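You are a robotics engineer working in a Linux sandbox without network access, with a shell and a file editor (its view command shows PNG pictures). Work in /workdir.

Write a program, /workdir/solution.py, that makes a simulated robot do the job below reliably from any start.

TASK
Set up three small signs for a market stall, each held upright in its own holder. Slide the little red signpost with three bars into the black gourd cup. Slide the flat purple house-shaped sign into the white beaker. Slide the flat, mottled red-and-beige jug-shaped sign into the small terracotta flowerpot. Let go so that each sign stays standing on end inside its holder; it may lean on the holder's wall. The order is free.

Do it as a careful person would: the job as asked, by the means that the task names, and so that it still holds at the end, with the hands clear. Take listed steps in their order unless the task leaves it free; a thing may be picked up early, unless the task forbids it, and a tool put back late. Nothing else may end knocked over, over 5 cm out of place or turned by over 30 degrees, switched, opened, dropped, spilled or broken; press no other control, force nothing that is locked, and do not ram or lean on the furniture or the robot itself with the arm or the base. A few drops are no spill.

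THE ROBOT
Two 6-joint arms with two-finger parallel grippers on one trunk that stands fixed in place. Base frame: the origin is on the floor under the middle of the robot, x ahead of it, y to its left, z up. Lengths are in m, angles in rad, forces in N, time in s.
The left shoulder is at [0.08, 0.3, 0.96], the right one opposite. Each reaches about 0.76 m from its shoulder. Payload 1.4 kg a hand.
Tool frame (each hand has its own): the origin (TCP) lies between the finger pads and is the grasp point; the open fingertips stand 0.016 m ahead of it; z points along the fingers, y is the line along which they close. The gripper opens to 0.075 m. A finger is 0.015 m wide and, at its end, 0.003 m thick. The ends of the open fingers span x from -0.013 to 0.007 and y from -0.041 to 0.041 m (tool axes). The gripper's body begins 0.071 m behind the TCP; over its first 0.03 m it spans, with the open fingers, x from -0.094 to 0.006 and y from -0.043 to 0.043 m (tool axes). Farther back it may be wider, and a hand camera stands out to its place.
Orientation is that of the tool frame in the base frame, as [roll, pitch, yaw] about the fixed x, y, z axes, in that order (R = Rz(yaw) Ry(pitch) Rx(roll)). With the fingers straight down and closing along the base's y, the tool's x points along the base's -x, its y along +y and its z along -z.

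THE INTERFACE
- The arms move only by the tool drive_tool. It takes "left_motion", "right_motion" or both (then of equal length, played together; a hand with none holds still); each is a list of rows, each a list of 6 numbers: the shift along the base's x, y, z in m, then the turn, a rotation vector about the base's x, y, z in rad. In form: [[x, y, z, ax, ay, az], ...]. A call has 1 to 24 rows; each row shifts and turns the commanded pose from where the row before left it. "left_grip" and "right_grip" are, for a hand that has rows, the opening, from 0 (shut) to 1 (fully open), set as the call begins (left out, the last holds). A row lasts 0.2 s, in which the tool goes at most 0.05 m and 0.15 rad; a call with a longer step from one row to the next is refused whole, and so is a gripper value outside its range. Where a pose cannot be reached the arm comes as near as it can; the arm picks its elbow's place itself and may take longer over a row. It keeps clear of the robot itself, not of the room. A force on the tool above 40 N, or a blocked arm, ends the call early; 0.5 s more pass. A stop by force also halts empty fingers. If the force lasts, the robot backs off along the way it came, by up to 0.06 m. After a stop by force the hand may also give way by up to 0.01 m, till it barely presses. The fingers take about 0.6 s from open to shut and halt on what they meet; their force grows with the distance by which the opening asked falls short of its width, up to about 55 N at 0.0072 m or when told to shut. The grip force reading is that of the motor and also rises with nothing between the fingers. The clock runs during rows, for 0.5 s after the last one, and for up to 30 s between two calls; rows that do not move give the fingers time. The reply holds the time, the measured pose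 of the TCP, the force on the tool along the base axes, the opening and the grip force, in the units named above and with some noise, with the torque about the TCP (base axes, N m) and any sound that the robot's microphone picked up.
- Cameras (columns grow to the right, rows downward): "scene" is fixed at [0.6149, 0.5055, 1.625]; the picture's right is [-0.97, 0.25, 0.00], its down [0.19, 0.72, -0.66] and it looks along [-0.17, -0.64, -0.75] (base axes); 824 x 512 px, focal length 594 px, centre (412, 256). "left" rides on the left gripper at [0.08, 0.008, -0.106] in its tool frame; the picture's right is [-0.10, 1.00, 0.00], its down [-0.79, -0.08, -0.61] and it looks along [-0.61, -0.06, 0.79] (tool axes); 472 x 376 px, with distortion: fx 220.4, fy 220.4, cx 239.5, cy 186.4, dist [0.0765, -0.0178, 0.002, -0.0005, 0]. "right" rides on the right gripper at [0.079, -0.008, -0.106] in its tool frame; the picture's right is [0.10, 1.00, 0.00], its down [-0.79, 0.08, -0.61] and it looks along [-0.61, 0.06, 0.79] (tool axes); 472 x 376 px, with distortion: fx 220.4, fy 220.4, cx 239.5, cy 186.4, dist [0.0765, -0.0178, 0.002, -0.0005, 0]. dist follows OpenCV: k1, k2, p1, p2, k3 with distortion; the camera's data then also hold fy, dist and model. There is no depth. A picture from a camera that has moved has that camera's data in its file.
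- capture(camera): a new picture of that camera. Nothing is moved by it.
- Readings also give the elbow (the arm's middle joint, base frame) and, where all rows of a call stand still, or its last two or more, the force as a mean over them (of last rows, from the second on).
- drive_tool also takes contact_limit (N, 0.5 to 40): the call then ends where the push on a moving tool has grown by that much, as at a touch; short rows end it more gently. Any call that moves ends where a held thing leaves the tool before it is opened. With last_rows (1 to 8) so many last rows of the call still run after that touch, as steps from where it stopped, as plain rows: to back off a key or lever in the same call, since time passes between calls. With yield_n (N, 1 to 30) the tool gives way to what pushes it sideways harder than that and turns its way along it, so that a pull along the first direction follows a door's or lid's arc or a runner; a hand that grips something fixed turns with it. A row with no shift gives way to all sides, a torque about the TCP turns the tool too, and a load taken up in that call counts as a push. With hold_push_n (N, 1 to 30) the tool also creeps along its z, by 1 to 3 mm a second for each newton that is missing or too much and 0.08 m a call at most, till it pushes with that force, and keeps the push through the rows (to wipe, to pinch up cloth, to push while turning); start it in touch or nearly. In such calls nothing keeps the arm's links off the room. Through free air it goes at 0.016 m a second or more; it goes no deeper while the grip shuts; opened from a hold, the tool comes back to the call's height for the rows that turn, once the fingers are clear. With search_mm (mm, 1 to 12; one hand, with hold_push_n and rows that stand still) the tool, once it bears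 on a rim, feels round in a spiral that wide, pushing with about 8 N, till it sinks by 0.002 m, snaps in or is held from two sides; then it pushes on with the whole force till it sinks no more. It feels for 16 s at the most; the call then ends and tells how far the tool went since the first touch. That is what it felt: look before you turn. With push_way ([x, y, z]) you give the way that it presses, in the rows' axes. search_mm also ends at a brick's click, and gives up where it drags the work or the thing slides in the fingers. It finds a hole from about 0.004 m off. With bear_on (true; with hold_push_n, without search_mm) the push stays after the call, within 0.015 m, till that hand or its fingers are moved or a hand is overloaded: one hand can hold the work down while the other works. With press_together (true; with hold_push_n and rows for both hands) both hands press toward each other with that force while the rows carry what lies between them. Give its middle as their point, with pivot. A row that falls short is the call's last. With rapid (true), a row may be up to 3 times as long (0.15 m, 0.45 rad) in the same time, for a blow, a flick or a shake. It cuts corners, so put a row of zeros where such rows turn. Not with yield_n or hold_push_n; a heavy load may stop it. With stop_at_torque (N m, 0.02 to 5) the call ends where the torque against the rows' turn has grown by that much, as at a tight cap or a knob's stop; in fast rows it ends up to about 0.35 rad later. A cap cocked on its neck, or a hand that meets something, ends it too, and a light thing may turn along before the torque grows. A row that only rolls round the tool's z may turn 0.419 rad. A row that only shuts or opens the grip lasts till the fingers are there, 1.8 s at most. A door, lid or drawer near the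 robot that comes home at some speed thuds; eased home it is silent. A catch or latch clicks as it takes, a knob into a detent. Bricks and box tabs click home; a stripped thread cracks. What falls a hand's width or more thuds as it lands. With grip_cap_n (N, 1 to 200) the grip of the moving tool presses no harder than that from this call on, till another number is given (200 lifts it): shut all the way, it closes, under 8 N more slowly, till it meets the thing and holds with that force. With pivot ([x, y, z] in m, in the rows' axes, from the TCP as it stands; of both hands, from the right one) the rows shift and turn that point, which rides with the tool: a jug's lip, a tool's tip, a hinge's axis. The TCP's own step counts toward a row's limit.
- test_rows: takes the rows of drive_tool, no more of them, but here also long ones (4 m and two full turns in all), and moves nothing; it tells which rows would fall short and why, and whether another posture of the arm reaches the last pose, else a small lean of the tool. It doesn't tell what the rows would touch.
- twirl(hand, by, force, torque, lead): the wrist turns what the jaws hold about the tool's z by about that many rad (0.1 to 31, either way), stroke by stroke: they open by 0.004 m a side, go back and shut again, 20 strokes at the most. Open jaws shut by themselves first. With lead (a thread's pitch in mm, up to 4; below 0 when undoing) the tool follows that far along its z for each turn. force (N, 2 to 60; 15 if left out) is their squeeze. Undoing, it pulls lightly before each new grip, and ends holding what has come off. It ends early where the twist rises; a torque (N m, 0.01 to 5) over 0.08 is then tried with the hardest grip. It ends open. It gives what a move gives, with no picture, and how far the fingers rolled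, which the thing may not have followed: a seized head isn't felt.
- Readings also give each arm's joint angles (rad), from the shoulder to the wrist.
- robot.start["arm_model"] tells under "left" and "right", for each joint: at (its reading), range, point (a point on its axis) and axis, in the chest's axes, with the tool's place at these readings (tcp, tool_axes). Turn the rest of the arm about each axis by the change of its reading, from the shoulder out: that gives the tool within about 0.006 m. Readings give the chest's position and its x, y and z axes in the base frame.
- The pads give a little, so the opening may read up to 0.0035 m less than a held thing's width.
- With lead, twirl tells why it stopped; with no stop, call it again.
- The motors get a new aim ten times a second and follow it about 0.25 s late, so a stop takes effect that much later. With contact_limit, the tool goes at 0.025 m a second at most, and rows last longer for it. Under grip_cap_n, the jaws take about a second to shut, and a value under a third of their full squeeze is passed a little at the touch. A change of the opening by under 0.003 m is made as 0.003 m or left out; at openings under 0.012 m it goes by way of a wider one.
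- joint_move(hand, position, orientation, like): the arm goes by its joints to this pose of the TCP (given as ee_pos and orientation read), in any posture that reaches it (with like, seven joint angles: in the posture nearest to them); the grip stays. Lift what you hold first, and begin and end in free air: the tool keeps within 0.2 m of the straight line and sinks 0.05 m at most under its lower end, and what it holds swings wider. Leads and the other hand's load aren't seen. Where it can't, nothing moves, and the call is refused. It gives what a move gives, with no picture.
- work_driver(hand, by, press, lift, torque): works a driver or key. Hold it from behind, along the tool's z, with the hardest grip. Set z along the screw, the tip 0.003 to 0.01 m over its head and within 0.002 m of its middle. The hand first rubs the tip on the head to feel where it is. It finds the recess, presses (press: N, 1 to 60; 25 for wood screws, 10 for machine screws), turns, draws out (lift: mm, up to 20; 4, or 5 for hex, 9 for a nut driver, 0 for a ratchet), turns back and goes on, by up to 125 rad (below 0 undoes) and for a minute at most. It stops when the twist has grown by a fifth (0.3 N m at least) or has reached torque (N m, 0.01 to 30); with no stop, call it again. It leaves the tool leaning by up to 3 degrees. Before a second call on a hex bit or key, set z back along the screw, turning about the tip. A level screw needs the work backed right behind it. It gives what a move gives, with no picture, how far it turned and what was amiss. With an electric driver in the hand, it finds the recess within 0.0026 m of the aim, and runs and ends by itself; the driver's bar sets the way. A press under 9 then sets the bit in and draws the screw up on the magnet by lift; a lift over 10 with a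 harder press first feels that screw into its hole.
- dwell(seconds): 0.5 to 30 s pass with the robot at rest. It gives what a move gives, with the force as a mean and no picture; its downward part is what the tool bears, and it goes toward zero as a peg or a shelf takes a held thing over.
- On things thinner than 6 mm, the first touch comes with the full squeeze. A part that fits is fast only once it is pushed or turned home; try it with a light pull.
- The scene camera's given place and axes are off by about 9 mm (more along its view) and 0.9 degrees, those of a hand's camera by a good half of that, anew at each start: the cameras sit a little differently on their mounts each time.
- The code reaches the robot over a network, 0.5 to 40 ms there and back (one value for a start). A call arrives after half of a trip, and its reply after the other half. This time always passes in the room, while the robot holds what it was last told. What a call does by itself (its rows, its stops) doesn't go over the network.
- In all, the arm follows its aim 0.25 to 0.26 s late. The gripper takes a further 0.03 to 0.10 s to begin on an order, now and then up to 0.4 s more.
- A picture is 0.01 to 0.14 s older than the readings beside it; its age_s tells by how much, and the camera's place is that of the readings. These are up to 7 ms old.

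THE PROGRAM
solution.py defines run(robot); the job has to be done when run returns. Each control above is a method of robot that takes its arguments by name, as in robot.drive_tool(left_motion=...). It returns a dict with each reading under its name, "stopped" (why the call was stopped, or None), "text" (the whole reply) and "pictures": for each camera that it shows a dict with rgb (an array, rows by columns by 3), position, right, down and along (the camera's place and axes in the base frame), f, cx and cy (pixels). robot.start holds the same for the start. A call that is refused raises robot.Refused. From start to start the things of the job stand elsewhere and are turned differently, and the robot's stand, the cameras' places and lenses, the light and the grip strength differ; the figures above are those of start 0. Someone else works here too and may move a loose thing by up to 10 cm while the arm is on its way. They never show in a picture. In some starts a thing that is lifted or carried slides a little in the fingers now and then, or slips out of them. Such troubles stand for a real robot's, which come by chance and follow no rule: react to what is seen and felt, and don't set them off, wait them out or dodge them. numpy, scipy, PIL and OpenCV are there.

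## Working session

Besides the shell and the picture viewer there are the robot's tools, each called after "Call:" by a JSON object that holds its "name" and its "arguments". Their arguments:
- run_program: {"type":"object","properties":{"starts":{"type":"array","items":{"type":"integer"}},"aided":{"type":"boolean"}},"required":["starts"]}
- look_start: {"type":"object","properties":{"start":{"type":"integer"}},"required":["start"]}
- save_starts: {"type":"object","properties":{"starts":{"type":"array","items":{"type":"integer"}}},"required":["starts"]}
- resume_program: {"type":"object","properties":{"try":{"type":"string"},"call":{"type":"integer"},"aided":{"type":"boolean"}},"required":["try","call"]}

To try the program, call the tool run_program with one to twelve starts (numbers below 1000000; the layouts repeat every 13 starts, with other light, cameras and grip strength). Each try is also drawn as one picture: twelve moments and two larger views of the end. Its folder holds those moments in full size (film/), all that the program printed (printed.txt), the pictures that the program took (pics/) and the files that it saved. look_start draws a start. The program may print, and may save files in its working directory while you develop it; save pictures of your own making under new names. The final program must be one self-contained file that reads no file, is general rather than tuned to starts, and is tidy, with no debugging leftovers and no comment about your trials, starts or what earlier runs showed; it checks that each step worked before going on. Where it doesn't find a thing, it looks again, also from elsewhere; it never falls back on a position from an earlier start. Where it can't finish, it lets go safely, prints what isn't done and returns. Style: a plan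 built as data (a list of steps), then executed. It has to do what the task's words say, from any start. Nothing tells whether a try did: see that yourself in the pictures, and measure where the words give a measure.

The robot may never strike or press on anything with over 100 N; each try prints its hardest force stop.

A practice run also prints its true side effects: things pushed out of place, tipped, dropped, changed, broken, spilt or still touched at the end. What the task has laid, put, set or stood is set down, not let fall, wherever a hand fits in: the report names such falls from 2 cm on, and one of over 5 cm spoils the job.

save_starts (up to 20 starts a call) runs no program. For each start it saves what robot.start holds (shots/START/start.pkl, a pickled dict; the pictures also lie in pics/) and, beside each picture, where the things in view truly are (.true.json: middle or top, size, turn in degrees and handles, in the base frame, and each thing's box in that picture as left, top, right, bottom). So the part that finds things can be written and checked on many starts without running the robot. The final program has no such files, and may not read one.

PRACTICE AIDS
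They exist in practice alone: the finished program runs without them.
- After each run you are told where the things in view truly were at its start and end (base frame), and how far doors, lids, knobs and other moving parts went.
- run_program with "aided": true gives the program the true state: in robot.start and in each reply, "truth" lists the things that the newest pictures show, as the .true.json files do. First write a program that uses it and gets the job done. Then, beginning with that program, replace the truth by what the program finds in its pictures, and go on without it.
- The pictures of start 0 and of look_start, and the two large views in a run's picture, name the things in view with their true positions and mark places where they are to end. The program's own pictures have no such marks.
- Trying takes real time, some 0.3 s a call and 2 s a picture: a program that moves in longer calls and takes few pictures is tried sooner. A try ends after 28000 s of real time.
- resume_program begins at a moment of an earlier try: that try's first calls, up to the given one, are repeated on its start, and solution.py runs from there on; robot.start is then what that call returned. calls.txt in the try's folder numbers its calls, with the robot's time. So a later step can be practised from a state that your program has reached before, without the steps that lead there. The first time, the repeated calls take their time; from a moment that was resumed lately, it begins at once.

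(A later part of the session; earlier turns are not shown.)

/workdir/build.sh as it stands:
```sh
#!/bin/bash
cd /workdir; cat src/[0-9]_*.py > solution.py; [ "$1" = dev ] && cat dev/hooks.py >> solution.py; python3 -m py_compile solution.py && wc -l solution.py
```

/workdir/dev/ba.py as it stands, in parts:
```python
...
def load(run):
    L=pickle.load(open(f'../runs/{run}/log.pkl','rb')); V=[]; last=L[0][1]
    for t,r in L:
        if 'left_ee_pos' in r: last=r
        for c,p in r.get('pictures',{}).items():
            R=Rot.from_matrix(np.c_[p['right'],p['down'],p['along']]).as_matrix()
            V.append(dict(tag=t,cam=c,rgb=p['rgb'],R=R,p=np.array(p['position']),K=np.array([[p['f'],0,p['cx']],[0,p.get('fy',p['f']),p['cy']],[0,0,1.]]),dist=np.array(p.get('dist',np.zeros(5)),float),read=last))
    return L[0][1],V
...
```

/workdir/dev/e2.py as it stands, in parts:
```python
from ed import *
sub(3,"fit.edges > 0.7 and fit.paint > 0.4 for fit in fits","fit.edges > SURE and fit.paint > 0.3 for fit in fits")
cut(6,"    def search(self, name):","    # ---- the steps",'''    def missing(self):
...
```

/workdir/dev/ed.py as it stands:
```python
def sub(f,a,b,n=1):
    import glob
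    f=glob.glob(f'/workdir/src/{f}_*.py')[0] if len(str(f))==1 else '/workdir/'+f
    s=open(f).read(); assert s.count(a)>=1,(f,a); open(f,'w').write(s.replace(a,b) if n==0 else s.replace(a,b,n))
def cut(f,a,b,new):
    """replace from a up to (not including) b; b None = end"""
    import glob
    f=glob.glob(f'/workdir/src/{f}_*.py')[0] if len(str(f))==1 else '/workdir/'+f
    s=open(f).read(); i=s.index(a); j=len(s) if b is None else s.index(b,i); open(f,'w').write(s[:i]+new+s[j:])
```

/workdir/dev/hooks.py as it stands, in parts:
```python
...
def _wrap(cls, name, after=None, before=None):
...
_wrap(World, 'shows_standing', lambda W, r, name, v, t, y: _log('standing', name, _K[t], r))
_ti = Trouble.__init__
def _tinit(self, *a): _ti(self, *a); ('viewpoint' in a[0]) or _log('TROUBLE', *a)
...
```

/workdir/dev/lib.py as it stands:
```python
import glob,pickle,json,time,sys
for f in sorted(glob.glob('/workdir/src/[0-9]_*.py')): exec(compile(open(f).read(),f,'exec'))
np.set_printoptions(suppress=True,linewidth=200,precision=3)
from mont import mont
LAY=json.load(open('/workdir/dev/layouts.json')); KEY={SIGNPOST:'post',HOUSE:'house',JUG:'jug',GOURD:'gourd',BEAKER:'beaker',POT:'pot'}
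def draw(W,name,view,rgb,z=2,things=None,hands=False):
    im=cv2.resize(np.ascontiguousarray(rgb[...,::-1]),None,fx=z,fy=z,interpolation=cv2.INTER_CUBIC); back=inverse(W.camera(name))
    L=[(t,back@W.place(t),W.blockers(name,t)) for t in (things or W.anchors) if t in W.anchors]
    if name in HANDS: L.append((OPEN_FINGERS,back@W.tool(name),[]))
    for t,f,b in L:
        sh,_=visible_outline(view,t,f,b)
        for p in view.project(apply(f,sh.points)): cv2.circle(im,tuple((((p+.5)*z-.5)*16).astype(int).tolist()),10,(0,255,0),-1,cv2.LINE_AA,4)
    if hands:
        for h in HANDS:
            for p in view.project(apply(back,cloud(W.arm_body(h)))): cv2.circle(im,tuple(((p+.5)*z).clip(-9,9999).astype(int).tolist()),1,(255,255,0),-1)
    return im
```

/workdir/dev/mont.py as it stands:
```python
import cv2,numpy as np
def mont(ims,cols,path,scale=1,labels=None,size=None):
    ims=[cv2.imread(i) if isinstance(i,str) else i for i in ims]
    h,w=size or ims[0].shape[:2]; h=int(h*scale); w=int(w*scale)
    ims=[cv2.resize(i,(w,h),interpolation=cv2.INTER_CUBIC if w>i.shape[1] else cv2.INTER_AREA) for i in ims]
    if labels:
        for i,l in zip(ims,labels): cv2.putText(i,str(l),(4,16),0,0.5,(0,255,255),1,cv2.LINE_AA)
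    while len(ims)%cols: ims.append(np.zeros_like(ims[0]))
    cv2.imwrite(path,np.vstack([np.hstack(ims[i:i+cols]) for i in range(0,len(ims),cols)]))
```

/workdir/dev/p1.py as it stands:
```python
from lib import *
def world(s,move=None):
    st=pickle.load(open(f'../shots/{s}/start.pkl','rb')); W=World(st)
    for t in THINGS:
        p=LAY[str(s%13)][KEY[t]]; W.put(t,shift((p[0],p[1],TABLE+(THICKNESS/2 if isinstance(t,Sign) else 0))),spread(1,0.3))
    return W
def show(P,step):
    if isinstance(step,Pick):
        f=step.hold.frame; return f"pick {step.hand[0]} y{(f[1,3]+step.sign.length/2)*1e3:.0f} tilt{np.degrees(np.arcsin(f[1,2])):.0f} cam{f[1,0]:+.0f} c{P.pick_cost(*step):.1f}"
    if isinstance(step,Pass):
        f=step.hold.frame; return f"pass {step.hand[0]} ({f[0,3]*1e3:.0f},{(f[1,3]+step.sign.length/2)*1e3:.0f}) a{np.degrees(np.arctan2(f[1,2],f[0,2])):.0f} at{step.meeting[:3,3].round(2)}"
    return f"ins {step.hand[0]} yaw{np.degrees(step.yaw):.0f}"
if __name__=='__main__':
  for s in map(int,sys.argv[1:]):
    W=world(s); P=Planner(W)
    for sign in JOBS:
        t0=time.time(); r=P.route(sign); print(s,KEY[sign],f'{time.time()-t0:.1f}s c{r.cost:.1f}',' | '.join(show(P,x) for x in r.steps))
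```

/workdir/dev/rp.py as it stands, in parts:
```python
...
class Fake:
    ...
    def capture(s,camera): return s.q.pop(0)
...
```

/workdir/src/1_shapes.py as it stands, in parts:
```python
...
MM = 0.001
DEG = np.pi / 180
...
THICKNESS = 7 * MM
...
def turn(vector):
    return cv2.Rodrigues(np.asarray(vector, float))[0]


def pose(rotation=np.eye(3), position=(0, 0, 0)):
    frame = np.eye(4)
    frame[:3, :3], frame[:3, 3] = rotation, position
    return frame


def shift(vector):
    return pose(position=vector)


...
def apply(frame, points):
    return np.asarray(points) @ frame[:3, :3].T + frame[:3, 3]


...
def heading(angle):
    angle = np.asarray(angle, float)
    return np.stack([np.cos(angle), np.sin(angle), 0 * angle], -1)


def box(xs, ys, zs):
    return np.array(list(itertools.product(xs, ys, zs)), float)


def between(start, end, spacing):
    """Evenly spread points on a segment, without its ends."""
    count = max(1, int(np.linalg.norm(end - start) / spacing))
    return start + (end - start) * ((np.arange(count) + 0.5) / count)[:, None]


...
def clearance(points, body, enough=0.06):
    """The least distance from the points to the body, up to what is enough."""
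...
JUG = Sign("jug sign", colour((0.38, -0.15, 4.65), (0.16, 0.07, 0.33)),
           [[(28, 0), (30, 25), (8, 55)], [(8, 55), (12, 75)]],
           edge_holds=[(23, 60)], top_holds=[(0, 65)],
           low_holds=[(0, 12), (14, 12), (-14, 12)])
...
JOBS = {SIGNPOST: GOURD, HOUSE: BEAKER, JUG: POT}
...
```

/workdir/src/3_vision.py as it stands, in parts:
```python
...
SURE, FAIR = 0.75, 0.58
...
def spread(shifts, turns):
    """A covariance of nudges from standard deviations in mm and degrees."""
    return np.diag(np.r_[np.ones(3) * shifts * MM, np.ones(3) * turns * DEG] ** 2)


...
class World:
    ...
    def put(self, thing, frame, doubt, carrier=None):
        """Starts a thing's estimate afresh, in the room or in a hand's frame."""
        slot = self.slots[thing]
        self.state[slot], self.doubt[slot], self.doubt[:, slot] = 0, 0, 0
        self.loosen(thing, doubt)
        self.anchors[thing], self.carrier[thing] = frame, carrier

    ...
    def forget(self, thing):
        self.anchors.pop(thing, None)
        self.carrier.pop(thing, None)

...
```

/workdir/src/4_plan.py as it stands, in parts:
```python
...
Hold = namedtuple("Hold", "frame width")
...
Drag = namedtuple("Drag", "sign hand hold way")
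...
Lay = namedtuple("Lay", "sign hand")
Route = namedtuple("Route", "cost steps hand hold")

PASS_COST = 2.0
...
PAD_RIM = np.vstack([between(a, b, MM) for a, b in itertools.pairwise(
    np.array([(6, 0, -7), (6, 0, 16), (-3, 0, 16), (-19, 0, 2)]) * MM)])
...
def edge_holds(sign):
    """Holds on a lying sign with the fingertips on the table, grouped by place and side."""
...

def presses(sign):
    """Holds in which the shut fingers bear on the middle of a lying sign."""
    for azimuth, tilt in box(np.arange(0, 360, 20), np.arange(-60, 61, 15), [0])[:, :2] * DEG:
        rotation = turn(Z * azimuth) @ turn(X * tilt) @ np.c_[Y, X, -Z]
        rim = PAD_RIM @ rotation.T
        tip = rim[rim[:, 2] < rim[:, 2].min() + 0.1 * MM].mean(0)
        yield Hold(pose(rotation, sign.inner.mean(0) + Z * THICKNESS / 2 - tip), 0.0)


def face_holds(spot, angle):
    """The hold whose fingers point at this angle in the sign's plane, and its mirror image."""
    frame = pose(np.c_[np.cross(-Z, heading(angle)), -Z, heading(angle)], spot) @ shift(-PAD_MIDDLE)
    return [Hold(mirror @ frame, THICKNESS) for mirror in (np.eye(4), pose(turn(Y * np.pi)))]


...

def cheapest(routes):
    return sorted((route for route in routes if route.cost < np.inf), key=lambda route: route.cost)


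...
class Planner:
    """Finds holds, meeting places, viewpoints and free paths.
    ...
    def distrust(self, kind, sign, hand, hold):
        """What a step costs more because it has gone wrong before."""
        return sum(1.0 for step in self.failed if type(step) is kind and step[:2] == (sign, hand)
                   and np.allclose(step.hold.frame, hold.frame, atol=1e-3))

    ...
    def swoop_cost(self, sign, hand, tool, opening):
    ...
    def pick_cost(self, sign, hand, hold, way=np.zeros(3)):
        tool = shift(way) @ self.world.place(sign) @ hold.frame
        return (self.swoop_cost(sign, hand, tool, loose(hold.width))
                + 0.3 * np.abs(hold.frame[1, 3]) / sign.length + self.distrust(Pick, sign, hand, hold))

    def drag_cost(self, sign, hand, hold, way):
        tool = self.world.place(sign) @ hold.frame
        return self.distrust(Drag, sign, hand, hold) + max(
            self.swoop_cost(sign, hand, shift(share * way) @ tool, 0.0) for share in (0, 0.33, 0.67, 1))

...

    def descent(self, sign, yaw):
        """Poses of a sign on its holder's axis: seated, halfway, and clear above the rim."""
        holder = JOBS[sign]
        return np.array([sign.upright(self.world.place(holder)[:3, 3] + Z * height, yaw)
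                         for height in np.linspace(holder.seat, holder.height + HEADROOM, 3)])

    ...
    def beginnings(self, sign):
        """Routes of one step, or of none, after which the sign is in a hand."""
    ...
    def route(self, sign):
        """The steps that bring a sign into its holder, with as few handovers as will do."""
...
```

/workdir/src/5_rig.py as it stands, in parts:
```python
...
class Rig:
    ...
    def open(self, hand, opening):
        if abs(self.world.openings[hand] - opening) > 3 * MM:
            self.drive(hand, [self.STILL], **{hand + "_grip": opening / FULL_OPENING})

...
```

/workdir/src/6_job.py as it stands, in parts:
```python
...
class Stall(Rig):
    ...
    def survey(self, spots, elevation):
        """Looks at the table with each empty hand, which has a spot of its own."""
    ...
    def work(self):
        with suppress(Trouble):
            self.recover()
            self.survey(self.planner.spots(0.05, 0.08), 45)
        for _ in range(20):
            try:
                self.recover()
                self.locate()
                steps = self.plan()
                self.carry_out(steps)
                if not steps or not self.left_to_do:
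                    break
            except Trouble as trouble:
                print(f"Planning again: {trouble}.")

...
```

View /workdir/v/m.png

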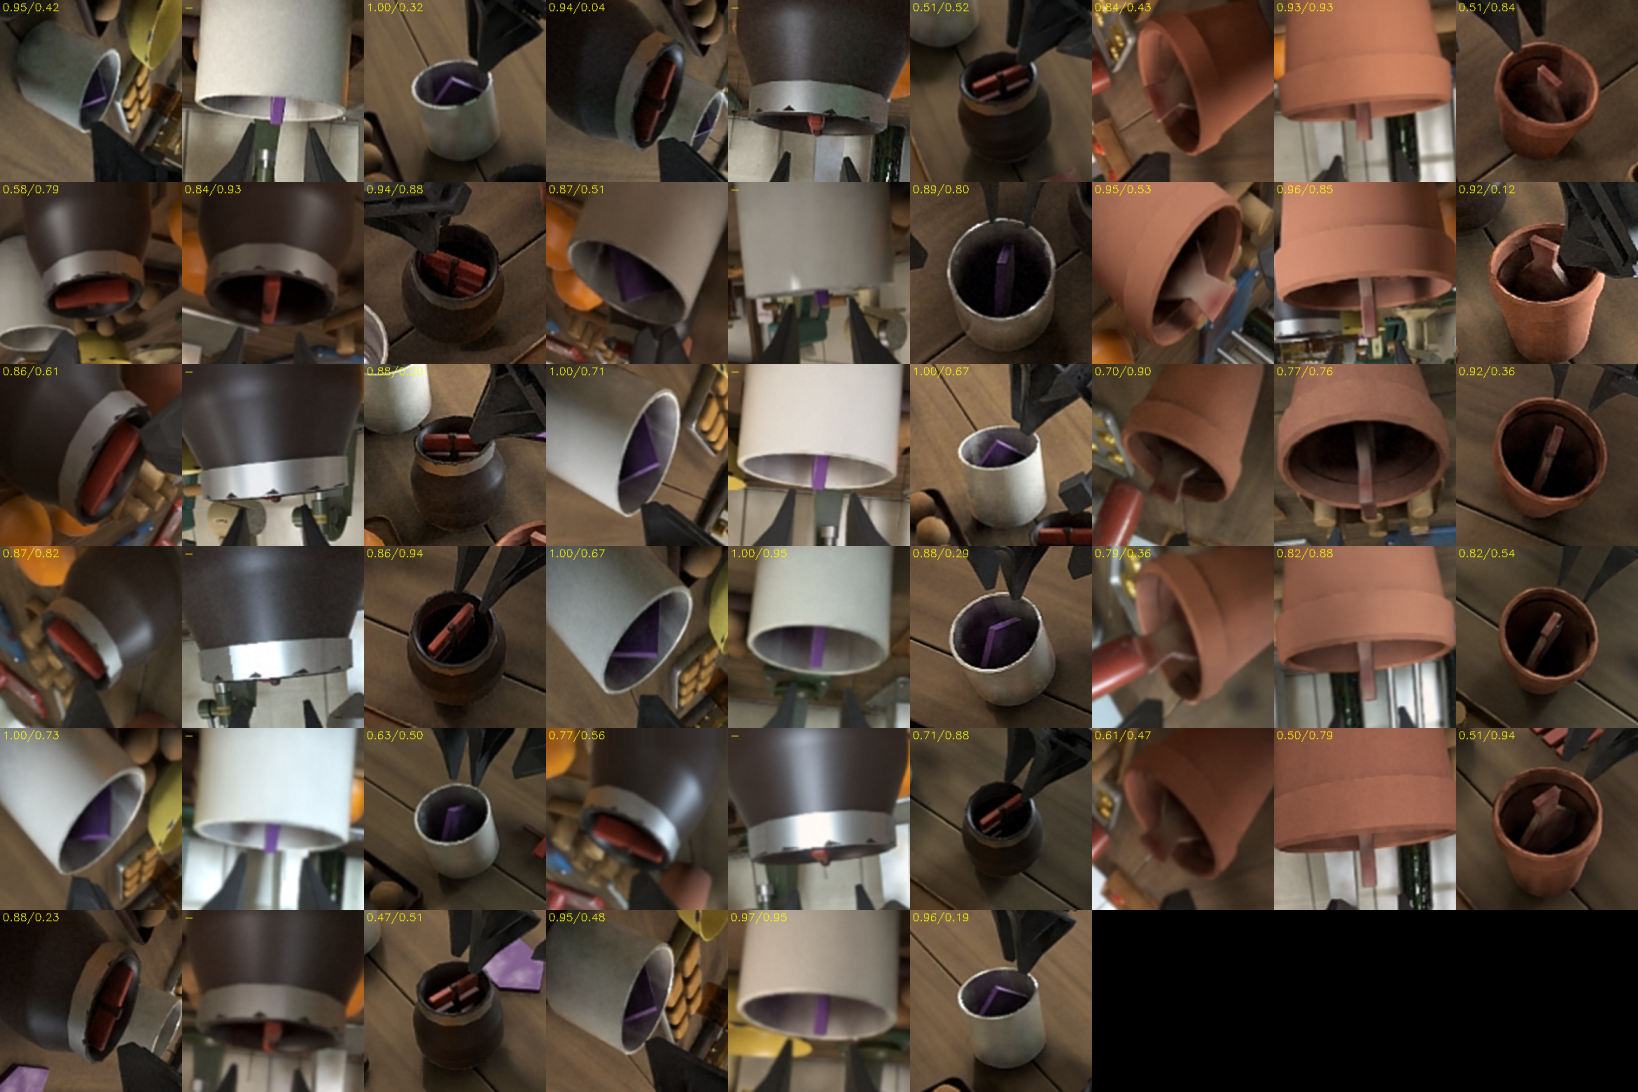

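```bash
cd /workdir/dev; cat p4.py; cat > m1.py <<'E'
import pickle,glob,numpy as np
for f in sorted(glob.glob('/workdir/runs/00[5-9]*/rec.pkl')):
    rec=pickle.load(open(f,'rb')); last={}
    for n,r in enumerate(rec):
        T=r[-1].get('truth') or []; T=T['things'] if isinstance(T,dict) else T
        for t in T:
            if 'centre' not in t or not any(k in t['name'] for k in ('magnet','gourd','beaker','seedling')): continue
            c=np.array(t['centre']); p=last.get(t['name'])
            if p is not None and abs(c[2]-p[0][2])<.002 and (c[2]<.865 or 'magnet' not in t['name']) and np.linalg.norm(c-p[0])>.008: print(f[14:26],n,t['name'],p[0],c,round(np.linalg.norm(c-p[0])*1e3),p[1],t.get('yaw',t.get('turned')))
            last[t['name']]=(c,t.get('yaw',t.get('turned')))
print(t)
E
python3 m1.py
```

```text
from p1 import *
rng=np.random.default_rng(int(sys.argv[1])); spin=sys.argv[2]=='spin'; res=[]
while len(res)<int(sys.argv[3]):
    s=rng.integers(13); W=world(s); P=Planner(W); sign=list(JOBS)[rng.integers(3)]
    d=heading(rng.uniform(0,6.28))*rng.uniform(.04,.10); yaw=rng.uniform(-3.14,3.14) if spin else 0
    f=shift(d)@W.place(sign)@pose(turn(Z*yaw)); pts=apply(f,sign.points)
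    g=clearance(pts,P.obstacles(sign))
    if g<0.002 or pts[:,0].min()<P.row[0]-0.09: continue
    W.put(sign,f,spread(1,1))
    for o in JOBS:
        if o is not sign: W.forget(o)
    b=P.beginnings(sign); r=P.route(sign) if b else None
    t0=time.time(); dr=P.best_drag(sign) if not(r and r.steps) else []
    if dr: print('   drag',dr[0].hand,dr[0].hold.frame[:3,2],dr[0].way,round(P.drag_cost(*dr[0]),1),round(time.time()-t0,1),'s',end=' <- ')
    res.append((bool(b),bool(r and r.steps),bool(dr or r and r.steps)))
    if not(r and r.steps) or r.cost>9: print(s,KEY[sign],'x%.2f dx%.0f dy%.0f yaw%.0f gap%.0f'%(f[0,3],d[0]*1e3,d[1]*1e3,np.degrees(yaw),clearance(pts,P.obstacles(sign))*1e3),'picks',len(b),r and round(r.cost,1))
print(np.mean(res,0))
005_start7/r 33 jug magnet [0.444 0.072 0.863] [0.444 0.053 0.863] 19 -1.0 0.0
005_start7/r 46 jug magnet [0.444 0.053 0.863] [0.448 0.046 0.863] 8 0.0 -1.0
005_start7/r 57 signpost magnet [ 0.44  -0.05   0.863] [ 0.437 -0.082  0.863] 32 0.0 -2.0
005_start7/r 57 jug magnet [0.448 0.039 0.863] [0.446 0.004 0.863] 35 -1.0 -4.0
005_start7/r 82 signpost magnet [ 0.437 -0.082  0.863] [ 0.429 -0.106  0.863] 25 -2.0 -11.0
005_start7/r 82 jug magnet [0.447 0.    0.863] [ 0.445 -0.018  0.863] 18 -4.0 -4.0
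005_start7/r 107 signpost magnet [ 0.426 -0.114  0.863] [ 0.419 -0.128  0.863] 16 -14.0 -10.0
005_start7/r 107 house magnet [ 0.441 -0.18   0.863] [ 0.441 -0.19   0.863] 10 -1.0 1.0
005_start7/r 107 jug magnet [ 0.449 -0.033  0.863] [ 0.449 -0.05   0.863] 17 -7.0 -10.0
006_start0/r 15 house magnet [ 0.54  -0.177  0.863] [ 0.599 -0.163  0.863] 61 0.0 2.0
006_start3/r 15 signpost magnet [0.49  0.    0.863] [0.561 0.029 0.863] 77 0.0 -3.0
006_start3/r 33 jug magnet [0.49  0.132 0.863] [0.49  0.167 0.863] 35 0.0 13.0
006_start4/r 91 jug magnet [0.44  0.182 0.863] [0.44  0.213 0.863] 31 0.0 1.0
006_start4/r 237 seedling pot [0.547 0.294 0.9  ] [0.534 0.286 0.9  ] 15 70.0 76.0
006_start8/r 133 signpost magnet [0.541 0.001 0.864] [ 0.517 -0.014  0.863] 28 0.0 2.0
006_start9/r 15 signpost magnet [0.39  0.    0.863] [0.362 0.011 0.863] 30 0.0 2.0
006_start9/r 84 jug magnet [0.39  0.132 0.863] [0.394 0.176 0.863] 44 0.0 -10.0
008_start0/r 203 house magnet [ 0.6   -0.163  0.863] [ 0.545 -0.144  0.863] 58 2.0 3.0
009_start23/ 15 jug magnet [ 0.54  -0.018  0.863] [ 0.606 -0.04   0.864] 70 0.0 1.0
009_start23/ 17 jug magnet [ 0.608 -0.04   0.863] [ 0.627 -0.047  0.863] 20 1.0 2.0
009_start24/ 16 signpost magnet [ 0.39  -0.05   0.863] [ 0.339 -0.028  0.863] 56 0.0 3.0
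009_start25/ 73 signpost magnet [ 0.39  -0.1    0.863] [ 0.42  -0.047  0.864] 61 0.0 0.0
009_start32/ 16 signpost magnet [0.49  0.    0.863] [ 0.533 -0.04   0.863] 59 0.0 1.0
{'name': 'hard rusk', 'centre': [0.651, -0.53, 0.876], 'size': [0.045, 0.036, 0.024], 'yaw': -90.0, 'tilt': 0, 'foot_top_z': [0.864, 0.888]}
```

```bash
cd /workdir/dev; cat > e4.py <<'E'
from ed import *
cut(4,"def presses(sign):","def face_holds",'''def presses(sign):
    """Holds in which the shut fingers bear on a lying sign, at its middle or near it."""
    spots = sign.inner.mean(0) + np.array([0 * X, 14 * X, -14 * X, 20 * Y, -20 * Y]) * MM
    for azimuth, tilt in box(np.arange(0, 360, 15), np.arange(-60, 61, 15), [0])[:, :2] * DEG:
        rotation = turn(Z * azimuth) @ turn(X * tilt) @ np.c_[Y, X, -Z]
        rim = PAD_RIM @ rotation.T
        tip = rim[rim[:, 2] < rim[:, 2].min() + 0.1 * MM].mean(0)
        for spot in spots:
            yield Hold(pose(rotation, spot + Z * THICKNESS / 2 - tip), 0.0)


''')
cut(4,"    def drag_cost(","    def descent(",'''    def drag_cost(self, sign, hand, hold, way, shares=(0, 0.25, 0.5, 0.75, 1)):
        tool = self.world.place(sign) @ hold.frame
        off_centre = np.linalg.norm((apply(hold.frame, 16 * MM * Z) - sign.inner.mean(0))[:2])
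        return self.distrust(Drag, sign, hand, hold) + 15 * off_centre + max(
            self.swoop_cost(sign, hand, shift(share * way) @ tool, 0.0) for share in shares)

    def drag_ways(self, sign):
        """Free ways over the table for a sign, with a cost that is low where it can be pinched."""
        place, obstacles = self.world.place(sign), self.obstacles(sign)
        points = apply(place, sign.points)
        least = min(clearance(points, obstacles), 4 * MM) - 1.5 * MM
        holds = [hold for group in edge_holds(sign) for hold in group[::2]]
        for way in box(self.row[0] - place[0, 3] + np.array([-0.025, -0.005, 0.015, 0.04]),
                       np.arange(-0.12, 0.13, 0.02), [0]):
            if np.linalg.norm(way) > 0.02 and all(clearance(points + step, obstacles) > least
                                                  for step in between(0 * way, 1.1 * way, 5 * MM)):
                pick = min(self.pick_cost(sign, hand, hold, way) for hand in HANDS for hold in holds)
                off_row = abs(place[0, 3] + way[0] - self.row[0])
                yield Option(8 * np.linalg.norm(way) + min(pick, 10 + 50 * off_row), way)

    def best_drag(self, sign):
        """A list with the step that best draws a sign to where it can be pinched, if any does."""
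        starts = cheapest(Option(self.drag_cost(sign, hand, hold, 0 * X, [0]), (hand, hold))
                          for hand in HANDS for hold in presses(sign))
        drags = cheapest(Option(cost + self.drag_cost(sign, *start, way), Drag(sign, *start, way))
                         for cost, way in cheapest(self.drag_ways(sign))[:8] for _, start in starts[:20])
        return [drag for _, drag in drags[:1]]

''')
sub(4,'Route = namedtuple("Route", "cost steps hand hold")','Route = namedtuple("Route", "cost steps hand hold")\nOption = namedtuple("Option", "cost choice")')
sub(4,"""def cheapest(routes):
    return sorted((route for route in routes if route.cost < np.inf), key=lambda route: route.cost)""","""def cheapest(options):
    return sorted((each for each in options if each.cost < np.inf), key=lambda each: each.cost)""")
sub(6,"""            self.survey(self.planner.spots(0.05, 0.08), 45)
""","""            self.survey(self.planner.spots(0.05, 0.08), 45)
        self.planner = Planner(self.world)
""")
E
python3 e4.py; cat p1.py | head -20; cat > p5.py <<'E'
from p1 import *
rng=np.random.default_rng(int(sys.argv[1])); res=[]
far=[s for s in range(13) if world(s).place(JUG)[0,3]>0.48]
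while len(res)<int(sys.argv[2]):
    s=rng.choice(far) if rng.random()<.8 else rng.integers(13); W=world(s); P=Planner(W); sign=list(JOBS)[rng.integers(3)]
    d=heading(rng.uniform(-1.3,1.3))*rng.uniform(.06,.10); yaw=rng.normal(0,.06)
    f=shift(d)@W.place(sign)@pose(turn(Z*yaw)); pts=apply(f,sign.points)
    g=clearance(pts,P.obstacles(sign))
    if g<0.002: continue
    W.put(sign,f,spread(1,1))
    for o in JOBS:
        if o is not sign: W.forget(o)
    line='%d %s x%.2f dx%.0f dy%.0f gap%.0f:'%(s,KEY[sign],f[0,3],d[0]*1e3,d[1]*1e3,g*1e3); ok=False
    for k in range(3):
        r=P.route(sign) if P.beginnings(sign) else None
        if r and r.steps: ok=True; line+=' route %.1f'%r.cost; break
        t0=time.time(); dr=P.best_drag(sign)
        if not dr: break
        line+=f' drag {dr[0].hand} {(dr[0].way*1e3).round()} c{P.drag_cost(*dr[0]):.1f} {time.time()-t0:.0f}s'; W.put(sign,shift(dr[0].way*.85)@W.place(sign),spread(1,1))
    res.append(ok)
    if 'drag' in line or not ok: print('OK  ' if ok else 'FAIL',line,flush=True)
print(np.mean(res))
E
export OMP_NUM_THREADS=1 OPENBLAS_NUM_THREADS=1; timeout 560 python3 p5.py 1 30 > a.log & timeout 560 python3 p5.py 2 30 > b.log; wait; cat a.log b.log
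```

```text
from lib import *
def world(s,move=None):
    st=pickle.load(open(f'../shots/{s}/start.pkl','rb')); W=World(st)
    for t in THINGS:
        p=LAY[str(s%13)][KEY[t]]; W.put(t,shift((p[0],p[1],TABLE+(THICKNESS/2 if isinstance(t,Sign) else 0))),spread(1,0.3))
    return W
def show(P,step):
    if isinstance(step,Pick):
        f=step.hold.frame; return f"pick {step.hand[0]} y{(f[1,3]+step.sign.length/2)*1e3:.0f} tilt{np.degrees(np.arcsin(f[1,2])):.0f} cam{f[1,0]:+.0f} c{P.pick_cost(*step):.1f}"
    if isinstance(step,Pass):
        f=step.hold.frame; return f"pass {step.hand[0]} ({f[0,3]*1e3:.0f},{(f[1,3]+step.sign.length/2)*1e3:.0f}) a{np.degrees(np.arctan2(f[1,2],f[0,2])):.0f} at{step.meeting[:3,3].round(2)}"
    return f"ins {step.hand[0]} yaw{np.degrees(step.yaw):.0f}"
if __name__=='__main__':
  for s in map(int,sys.argv[1:]):
    W=world(s); P=Planner(W)
    for sign in JOBS:
        t0=time.time(); r=P.route(sign); print(s,KEY[sign],f'{time.time()-t0:.1f}s c{r.cost:.1f}',' | '.join(show(P,x) for x in r.steps))
OK   10 post x0.59 dx48 dy48 gap5: drag right [-73. -20.   0.] c0.2 3s route 6.5
OK   8 jug x0.58 dx44 dy65 gap17: drag left [-49. -20.   0.] c0.2 2s route 6.2
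OK   10 house x0.62 dx79 dy51 gap6: drag right [-84.  20.   0.] c0.2 3s route 7.2
OK   6 jug x0.55 dx63 dy72 gap19: drag left [-48.   0.   0.] c0.1 3s route 5.9
OK   10 jug x0.63 dx87 dy31 gap2: drag right [-112.  -60.    0.] c0.4 1s route 3.5
OK   0 house x0.61 dx71 dy33 gap37: drag right [-76.  40.   0.] c0.2 3s route 9.2
OK   6 post x0.54 dx46 dy-66 gap14: drag right [-51.   0.   0.] c0.2 4s route 3.2
OK   10 jug x0.61 dx66 dy4 gap21: drag right [-71. -20.   0.] c0.2 2s route 3.2
OK   0 house x0.61 dx71 dy39 gap30: drag right [-76.  40.   0.] c0.2 3s route 8.0
OK   8 jug x0.63 dx91 dy25 gap43: drag left [-76.   0.   0.] c0.2 2s route 6.7
OK   3 post x0.54 dx52 dy47 gap3: drag left [-37.   0.   0.] c0.2 4s route 3.4
OK   8 jug x0.57 dx25 dy55 gap36: drag left [-50.   0.   0.] c0.1 2s route 5.9
OK   0 house x0.60 dx59 dy31 gap42: drag right [-64.  40.   0.] c0.2 3s route 7.6
OK   3 post x0.55 dx57 dy-51 gap6: drag right [-62.   0.   0.] c0.2 3s route 4.7
OK   6 jug x0.55 dx58 dy45 gap42: drag left [-43.   0.   0.] c0.2 3s route 5.8
OK   6 house x0.53 dx43 dy63 gap8: drag right [-48.   0.   0.] c0.2 4s route 6.2
OK   6 jug x0.57 dx79 dy38 gap38: drag left [-64.   0.   0.] c0.2 3s route 5.8
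OK   0 post x0.57 dx27 dy-57 gap4: drag right [-32.   0.   0.] c0.2 3s route 7.4
OK   3 jug x0.55 dx59 dy-41 gap11: drag left [-64. -20.   0.] c0.2 2s route 3.6
OK   6 post x0.55 dx63 dy-49 gap16: drag right [-48.  20.   0.] c0.2 3s route 4.1
OK   0 house x0.60 dx61 dy60 gap20: drag right [-66.  20.   0.] c0.2 3s route 8.4
1.0
OK   3 post x0.58 dx85 dy-15 gap9: drag left [-70.  20.   0.] c0.2 3s route 4.3
OK   6 house x0.54 dx48 dy77 gap10: drag right [-53.   0.   0.] c0.2 4s route 6.3
OK   6 jug x0.57 dx84 dy42 gap33: drag left [-69.   0.   0.] c0.2 3s route 5.8
OK   6 house x0.54 dx48 dy80 gap10: drag right [-53.   0.   0.] c0.2 4s route 6.4
OK   10 house x0.60 dx59 dy49 gap16: drag right [-64.   0.   0.] c0.2 3s route 6.6
OK   6 jug x0.56 dx66 dy50 gap34: drag left [-51.  20.   0.] c0.2 3s route 5.9
OK   0 house x0.58 dx44 dy48 gap23: drag right [-49.  20.   0.] c0.2 3s route 9.1
OK   0 house x0.61 dx71 dy36 gap34: drag right [-76.  40.   0.] c0.2 3s route 9.0
OK   0 house x0.62 dx81 dy38 gap29: drag right [-86.  40.   0.] c0.2 3s route 8.9
OK   0 jug x0.57 dx25 dy62 gap18: drag left [-50.   0.   0.] c0.1 2s route 5.8
OK   10 jug x0.62 dx80 dy-32 gap25: drag right [-85.  20.   0.] c0.2 2s route 3.5
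OK   3 post x0.54 dx55 dy39 gap11: drag left [-40.   0.   0.] c0.2 4s route 3.4
OK   10 jug x0.62 dx81 dy-30 gap26: drag right [-86.   0.   0.] c0.2 2s route 4.5
OK   0 house x0.60 dx63 dy38 gap32: drag right [-68. -20.   0.] c0.2 3s route 7.4
OK   0 post x0.59 dx51 dy-77 gap15: drag right [-56.   0.   0.] c0.2 3s route 8.2
OK   6 jug x0.57 dx84 dy12 gap14: drag left [-69. -20.   0.] c0.2 3s route 5.7
OK   6 jug x0.56 dx66 dy56 gap29: drag left [-51.  20.   0.] c0.2 3s route 5.9
OK   6 post x0.55 dx62 dy-67 gap8: drag right [-67.   0.   0.] c0.2 4s route 3.4
OK   8 jug x0.59 dx49 dy-48 gap2: drag left [-54.   0.   0.] c0.2 2s route 6.3
OK   5 jug x0.51 dx75 dy3 gap21: drag left [-60.  40.   0.] c0.2 3s route 3.1
OK   10 jug x0.63 dx92 dy17 gap18: drag right [-97. -40.   0.] c0.4 2s route 3.8
1.0
```

```bash
cd /workdir/dev; python3 - <<'E'
from ed import *
sub(3,"fit.edges > SURE and fit.paint > 0.3 for fit in fits","fit.edges > SURE and fit.paint > 0.2 for fit in fits")
sub('dev/hooks.py',"_ti = Trouble","_wrap(Stall, '__init__', lambda S, _, r: r.start.get('clock', 0) > 1 and S.ways_out.update({h: [] for h in HANDS if S.world.tool(h)[2, 3] > 1.0}))\n_ti = Trouble")
E
cd ..; ./build.sh dev
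```

```text
1842 solution.py
```

Call:
{"name": "resume_program", "arguments": {"try": "009_start23", "call": 19, "aided": true}}

```text
start 23: the program ran to its end; ended at 822 s after 510 calls; force stops 0; side effects: none; picture: runs/010_start23/film.png
truly, at the start (base frame, m): signpost magnet middle [0.54, -0.15, 0.863], turned 0.0 degrees; house magnet middle [0.54, -0.277, 0.863], turned 0.0 degrees; jug magnet middle [0.54, -0.018, 0.863], turned 0.0 degrees; wine-stained beaker middle [0.648, -0.342, 0.9], turned -110.0 degrees; mate gourd middle [0.637, -0.149, 0.904], turned -66.0 degrees; seedling pot middle [0.595, 0.078, 0.9], turned 179.0 degrees; walnut middle [0.752, -0.29, 0.879], turned 122.0 degrees; walnut middle [0.751, -0.34, 0.879], turned -65.0 degrees; walnut middle [0.753, -0.39, 0.879], turned 174.0 degrees; cap tin middle [0.778, 0.29, 0.868], turned -90.0 degrees; walnut dish middle [0.778, -0.34, 0.869], turned -90.0 degrees; wine cork middle [0.753, 0.141, 0.885], turned 79.0 degrees; orange half middle [0.774, -0.167, 0.88], turned -10.0 degrees; walnut middle [0.804, -0.29, 0.879], turned -48.0 degrees; walnut middle [0.804, -0.339, 0.879], turned 25.0 degrees; orange tray middle [0.773, -0.12, 0.864], turned -90.0 degrees
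truly, at the end (base frame, m): signpost magnet middle [0.637, -0.148, 0.909], turned 1.0 degrees; mate gourd top [0.637, -0.149, 0.864], turned -66.0 degrees; house magnet middle [0.649, -0.343, 0.906], turned 1.0 degrees; stained cup top [0.648, -0.342, 0.864], turned -110.0 degrees; jug magnet middle [0.635, -0.043, 0.863], turned 1.0 degrees; small pot top [0.595, 0.078, 0.865], turned 179.0 degrees; wine-stained beaker middle [0.648, -0.342, 0.9], turned -110.0 degrees; mate gourd middle [0.637, -0.149, 0.904], turned -66.0 degrees; seedling pot middle [0.595, 0.078, 0.9], turned 179.0 degrees
resumed ['stopped', 'text', 'clock', 'left_ee_pos', 'left_orientation', 'left_wrist_force', 'left_torque', 'left_gripper_width', 'left_finger_force', 'left_joint angles', 'left_elbow', 'right_ee_pos', 'right_orientation', 'right_wrist_force', 'right_torque', 'right_gripper_width', 'right_finger_force', 'right_joint angles', 'right_elbow', 'chest position', 'chest axes', 'taken', 'truth', 'pictures', 'arm_model'] ['scene']
Planning again: cannot see the red signpost in the black gourd cup.
Planning again: the jug sign has not come along.
Planning again: the jug sign has not come along.
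Planning again: the jug sign has not come along.
Planning again: the jug sign has not come along.
Planning again: the jug sign has not come along.
Planning again: the jug sign has not come along.
Planning again: the jug sign has not come along.
Planning again: the jug sign has not come along.
Planning again: the jug sign has not come along.
Planning again: the jug sign has not come along.
Planning again: the jug sign has not come along.
Planning again: the jug sign has not come along.
Planning again: the jug sign has not come along.
Planning again: the jug sign has not come along.
Planning again: the jug sign has not come along.
Planning again: the jug sign has not come along.
Planning again: the jug sign has not come along.
Planning again: the jug sign has not come along.
Planning again: the jug sign has not come along.
Not done: the jug sign does not stand in the terracotta flowerpot.
```

```bash
cd /workdir; cat > dev/brief.sh <<'E'
#!/bin/bash
for d in /workdir/runs/$1*; do echo "== $(basename $d)"; grep -E "=====|TROUBLE|STOP|END|Error|File|standing.*True" $d/log.txt | cut -c1-64 | sed -E 's/ +/ /g; s/\[ ?([0-9]+) [0-9.]+\]/\1/; s/===== //; s/ \[.*//; s/standing.*/OK/; s/TROUBLE/!!/' | tr '\n' ';'; echo; done
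E
chmod +x dev/brief.sh; dev/brief.sh 010
```

```text
== 010_start23
3 !! the black gourd cup has moved;7 !! the black gourd cup has moved;9 pick house right;23 pass house left;40 pass house right;57 insert house right yaw0;87 OK;87 pick post right;106 pass post left;122 pass post right;138 insert post right yaw0;165 !! cannot see the red signpost in the black gou;172 OK;178 drag jug right dir[ 6.8 1.8 -7.1] cam-0.7 way;192 !! the jug sign has not come along;194 drag jug right dir[ 7.1 -0. -7.1] cam-0.7 way;209 !! the jug sign has not come along;211 drag jug right dir[ 7.1 -0. -7.1] cam-0.7 way;227 !! the jug sign has not come along;229 drag jug right dir[ 6.8 1.8 -7.1] cam-0.7 way;244 !! the jug sign has not come along;246 drag jug right dir[ 6.1 3.5 -7.1] cam-0.7 way;261 !! the jug sign has not come along;263 drag jug right dir[ 7.1 -0. -7.1] cam-0.7 way;279 !! the jug sign has not come along;281 drag jug right dir[ 6.8 1.8 -7.1] cam-0.7 way;295 !! the jug sign has not come along;297 drag jug right dir[ 6.1 3.5 -7.1] cam-0.7 way;312 !! the jug sign has not come along;314 drag jug right dir[ 6.8 -1.8 -7.1] cam-0.7 way;329 !! the jug sign has not come along;331 drag jug right dir[ 6.8 1.8 -7.1] cam-0.7 way;346 !! the jug sign has not come along;348 drag jug right dir[ 7.1 -0. -7.1] cam-0.7 way;363 !! the jug sign has not come along;365 drag jug right dir[ 7.1 -0. -7.1] cam-0.7 way;380 !! the jug sign has not come along;382 drag jug right dir[ 6.8 -1.8 -7.1] cam-0.7 way;399 !! the jug sign has not come along;401 drag jug right dir[ 6.1 3.5 -7.1] cam-0.7 way;415 !! the jug sign has not come along;417 drag jug right dir[ 6.8 1.8 -7.1] cam-0.7 way;431 !! the jug sign has not come along;433 drag jug right dir[ 7.1 -0. -7.1] cam-0.7 way;447 !! the jug sign has not come along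;449 drag jug right dir[ 7.1 -0. -7.1] cam-0.7 way;465 !! the jug sign has not come along;467 drag jug right dir[ 6.8 1.8 -7.1] cam-0.7 way;488 !! the jug sign has not come along;490 drag jug right dir[ 6.1 3.5 -7.1] cam-0.7 way;505 !! the jug sign has not come along;507 END 1253 s real;
```

```bash
cd /workdir; sed -n '/^\[178 /,/^\[211 /p' runs/010_start23/log.txt | grep -v "look s:" | cut -c1-150; cd dev; python3 - <<'E'
import pickle,numpy as np
rec=pickle.load(open('/workdir/runs/010_start23/rec.pkl','rb'))
for n in range(178,212):
    k,kw,o=rec[n]
    T=o.get('truth') or []; T=T['things'] if isinstance(T,dict) else T
    j=[t for t in T if t['name']=='jug magnet']
    print(n,k[:5],kw.get('camera') or len(kw.get('right_motion',[])),o['right_ee_pos'],o['right_wrist_force'],o['right_gripper_width'],j and (j[0]['centre'],j[0]['tilt']))
E
python3 -c "
from mont import mont
import glob
mont(sorted(glob.glob('/workdir/runs/010_start23/o18[0-9]_*.jpg'))[:2],2,'/workdir/v/m.png',0.8)"
```

```text
[178 342.5] PLAN drag jug right dir[ 6.8  1.8 -7.1] cam-0.7 way[-111.6  -20.     0. ]
[178 342.5] ===== drag jug right dir[ 6.8  1.8 -7.1] cam-0.7 way[-111.6  -20.     0. ]
[180 348.5] look r:fin 0.7/0.3 e0.82 p1.00 | s:pot 3.2/0.7 e0.91 p0.92 | s:jug 5.0/0.3 e0.95 p0.86 | s:gourd 7.8/0.8 e0.96 p0.92 | s:beaker 17.2/0.3 e
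[180 348.5] path right 3 to [59.3 -7.4 92.7]
[184 355.8] glide r [-0.8  0.8  1.1] [0.2 0.2 0.2] F [-6.1, -3.0, -0.4]
[185 355.8] look r:jug 0.5/0.5 e0.81 p0.78 | r:gourd 1.0/0.8 e0.74 p0.84 | r:pot 5.4/0.6 e0.66 p0.94
[186 357.1] glide r [-0.5 -1.6 -1.8] [-0.2  0.1 -0. ] F [-0.1, -0.7, 1.7]
[187 358.1] glide r [-2.9 -2.8 -4.7] [-0.4  1.   0.1] F [1.4, 0.3, 2.9]
[188 360.4] glide r [ 3.  -1.   3.9] [ 0.3 -0.7  0.2] F [5.3, 2.7, -1.4]
[189 361.5] glide r [ 1.6 -2.   1.5] [ 0.   0.2 -0.1] F [3.7, 2.5, -2.1]
[190 362.9] glide r [-0.1 -0.4 -2.8] [-0.1  0.1 -0.1] F [6.8, 4.1, 0.0]
[190 362.9] path right 1 to [ 31. -33. 108.]
[192 366.4] search scene jug True [624.1 -53.4]
[192 366.4] TROUBLE the jug sign has not come along
[194 368.4] PLAN drag jug right dir[ 7.1 -0.  -7.1] cam-0.7 way[-113.1  -20.     0. ]
[194 368.4] ===== drag jug right dir[ 7.1 -0.  -7.1] cam-0.7 way[-113.1  -20.     0. ]
[196 372.6] path right 3 to [59.4 -7.2 92.7]
[200 380.0] glide r [-0.7  0.7  3.1] [-0.2  0.4  0. ] F [-6.3, -3.4, -1.0]
[201 380.0] look r:jug 3.1/0.4 e0.83 p0.82 | r:gourd 1.3/0.2 e0.76 p0.76 | r:pot 5.9/0.3 e0.72 p0.93
[202 381.4] glide r [-2.2 -0.2 -1.9] [-0.3  0.3  0. ] F [-0.9, 0.2, 2.2]
[203 382.3] glide r [-0.1 -0.4  0.2] [-0.  0.  0.] F [6.4, 3.1, -0.1]
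[204 383.3] glide r [-2.1  0.1 -4.8] [-0.1  0.5  0.1] F [-4.2, -1.5, 2.4]
[205 385.6] glide r [1.6 2.1 2.1] [ 0.7 -0.5 -0. ] F [3.8, 1.8, -0.4]
[206 386.8] glide r [1.6 1.4 2.2] [ 0.1 -0.2  0.2] F [1.2, -0.6, -2.1]
[207 388.1] glide r [-2.3 -0.9 -3.4] [-0.6  0.5  0.1] F [4.8, 2.6, -0.1]
[207 388.1] path right 1 to [ 31. -33. 108.]
[209 391.7] search scene jug True [624.4 -53.4]
[209 391.7] TROUBLE the jug sign has not come along
178 drive 14 [0.3172, -0.3283, 1.0853] [1.4, -0.6, 1.7] 0.075 ([0.627, -0.047, 0.863], 0)
179 drive 1 [0.3156, -0.3283, 1.0833] [1.1, 0.7, 1.7] 0.0 ([0.627, -0.047, 0.863], 0)Traceback (most recent call last):
  File "<stdin>", line 7, in <module>
KeyError: 'right_ee_pos'
```

View /workdir/v/m.png

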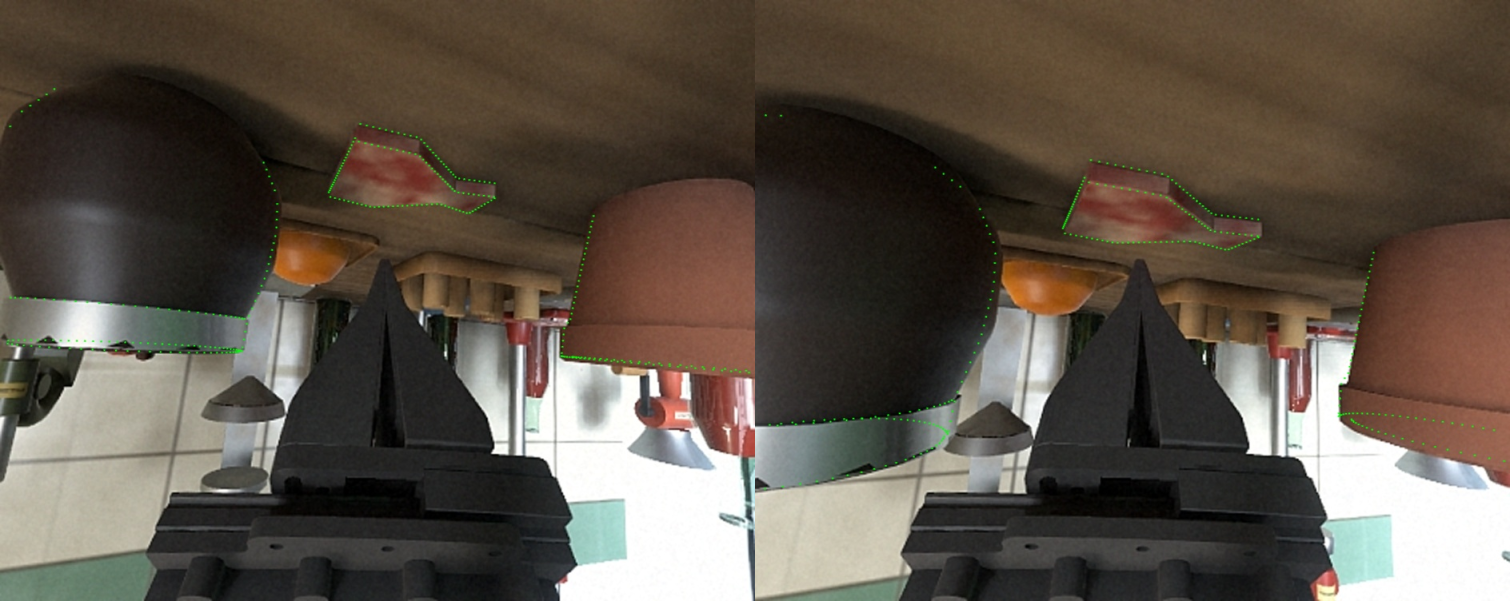

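```bash
cd /workdir/dev; python3 - <<'E'
import pickle,numpy as np
for run,name,rng in (('010_start23','jug magnet',list(range(184,191))+list(range(200,208))),('008_start0','house magnet',range(197,206))):
  rec=pickle.load(open(f'/workdir/runs/{run}/rec.pkl','rb'))
  for n in rng:
    k,kw,o=rec[n]
    if k!='drive_tool': continue
    T=o.get('truth') or []; T=T['things'] if isinstance(T,dict) else T
    j=[t for t in T if t['name']==name]
    print(n,len(kw.get('right_motion',[])),(np.sum(kw['right_motion'],0)[:3]*1e3).round(1),o['right_ee_pos'],o['right_wrist_force'],j and (j[0]['centre'],j[0]['tilt']))
    if len(kw['right_motion'])>5: print((np.array(kw['right_motion'])[:,:3]*1e3).round(1).tolist())
E
sed -n 204,212p ../runs/010_start23/calls.txt; wc -l ../runs/010_start23/calls.txt
```

```text
184 4 [ 22.8  13.6 -25.7] [0.6191, -0.049, 0.9068] [-6.1, -3.0, -0.4] ([0.627, -0.047, 0.863], 0)
186 2 [ -2.3   0.  -15.6] [0.619, -0.0468, 0.8981] [-0.1, -0.7, 1.7] ([0.627, -0.047, 0.863], 0)
187 2 [-0.6 -2.1 -9.4] [0.6213, -0.0456, 0.8941] [1.4, 0.3, 2.9] ([0.628, -0.046, 0.863], 0)
188 9 [-108.8  -19.5   17.2] [0.507, -0.0672, 0.8889] [5.3, 2.7, -1.4] ([0.628, -0.046, 0.863], 0)
[[-10.9, 0.8, 20.7], [-14.0, -2.9, -0.5], [-14.0, -2.9, -0.5], [-14.0, -2.9, -0.5], [-14.0, -2.9, -0.5], [-14.0, -2.9, -0.5], [-14.0, -2.9, -0.5], [-14.0, -2.9, -0.5], [0.0, 0.0, 0.0]]
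189 3 [ 0.9 -3.6 20.4] [0.5055, -0.0691, 0.9056] [3.7, 2.5, -2.1] ([0.628, -0.046, 0.863], 0)
190 4 [-24.  -15.4  27.4] [0.485, -0.0822, 0.9408] [6.8, 4.1, 0.0] ([0.628, -0.046, 0.863], 0)
200 4 [ 25.9   9.  -44.9] [0.6211, -0.0463, 0.9059] [-6.3, -3.4, -1.0] ([0.628, -0.046, 0.863], 0)
202 2 [ -0.   -3.  -12.7] [0.6236, -0.0478, 0.8983] [-0.9, 0.2, 2.2] ([0.628, -0.046, 0.863], 0)
203 2 [-1.5  2.4 15.9] [0.6215, -0.0476, 0.8961] [6.4, 3.1, -0.1] ([0.628, -0.046, 0.863], 0)
204 2 [ -2.   -1.4 -26.3] [0.6235, -0.0481, 0.8942] [-4.2, -1.5, 2.4] ([0.629, -0.046, 0.863], 0)
205 9 [-111.4  -22.2   15.5] [0.509, -0.0721, 0.8907] [3.8, 1.8, -0.4] ([0.629, -0.046, 0.863], 0)
[[-12.2, -2.1, 19.2], [-14.2, -2.9, -0.5], [-14.2, -2.9, -0.5], [-14.2, -2.9, -0.5], [-14.2, -2.9, -0.5], [-14.2, -2.9, -0.5], [-14.2, -2.8, -0.5], [-14.1, -2.8, -0.5], [0.0, 0.0, 0.0]]
206 3 [-0.   3.7 19.1] [0.5069, -0.0714, 0.9049] [1.2, -0.6, -2.1] ([0.629, -0.046, 0.863], 0)
207 4 [-24.  -12.2  28.5] [0.4883, -0.0806, 0.9415] [4.8, 2.6, -0.1] ([0.629, -0.046, 0.863], 0)
197 2 [-5.   0.3 -6.7] [0.5961, -0.1665, 0.8991] [-2.7, -1.6, 0.7] ([0.599, -0.163, 0.863], 0)
199 2 [  1.4   0.1 -13.5] [0.5983, -0.1665, 0.8872] [-0.3, -1.1, 3.1] ([0.599, -0.163, 0.863], 0)
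200 2 [-1.1 -0.   5.4] [0.5987, -0.166, 0.8842] [6.5, 1.0, 1.8] ([0.599, -0.163, 0.863], 0)
201 2 [-2.4 -0.8  1.4] [0.5975, -0.1662, 0.8839] [6.6, 1.7, 1.1] ([0.598, -0.163, 0.863], 0)
202 2 [ -2.6  -0.9 -18.9] [0.5991, -0.1666, 0.883] [-2.6, -0.9, 2.3] ([0.6, -0.163, 0.863], 0)
203 7 [-80.5  29.6  11.1] [0.5215, -0.1385, 0.8836] [4.9, 0.9, 2.0] ([0.545, -0.144, 0.863], 0)
[[-11.3, 5.0, 12.1], [-13.8, 4.9, -0.2], [-13.8, 4.9, -0.2], [-13.8, 4.9, -0.2], [-13.8, 4.9, -0.2], [-13.8, 4.9, -0.2], [0.0, 0.0, 0.0]]
204 3 [-4.8  2.5 17.1] [0.5049, -0.1377, 0.8846] [-0.6, -1.2, -2.6] ([0.539, -0.143, 0.863], 0)
205 5 [-19.7  -9.6  39.4] [0.4892, -0.1432, 0.9299] [3.1, 0.3, 0.0] ([0.539, -0.143, 0.863], 0)
204 353.7 s capture
205 354.0 s capture
206 355.8 s drive_tool
207 355.8 s capture
208 357.1 s drive_tool
209 358.1 s drive_tool
210 360.4 s drive_tool
211 361.5 s drive_tool
212 362.9 s drive_tool
529 ../runs/010_start23/calls.txt
```

```bash
cd /workdir; cat > solution.py <<'E'
def run(robot):
    def show(tag,o):
        T=o.get('truth') or []; T=T['things'] if isinstance(T,dict) else T
        j=[t for t in T if t['name']=='jug magnet']
        print(tag,o['right_ee_pos'],o['right_wrist_force'],j and j[0]['centre'],o['stopped'])
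    robot.capture(camera='right'); Z=[0.0]*6
    show('still',robot.drive_tool(right_motion=[Z]))
    for k in range(3):
        show('plain',robot.drive_tool(right_motion=[[-0.004,0,0,0,0,0],[-0.004,0,0,0,0,0],Z]))
    for k in range(3):
        show('push6',robot.drive_tool(right_motion=[[-0.004,0,0,0,0,0]]*3+[Z],hold_push_n=6,push_way=[0,0,-1]))
    for k in range(2):
        show('push3',robot.drive_tool(right_motion=[[-0.004,0,0,0,0,0]]*3+[Z],hold_push_n=3,push_way=[0,0,-1]))
E
```

```text
(no output)
```

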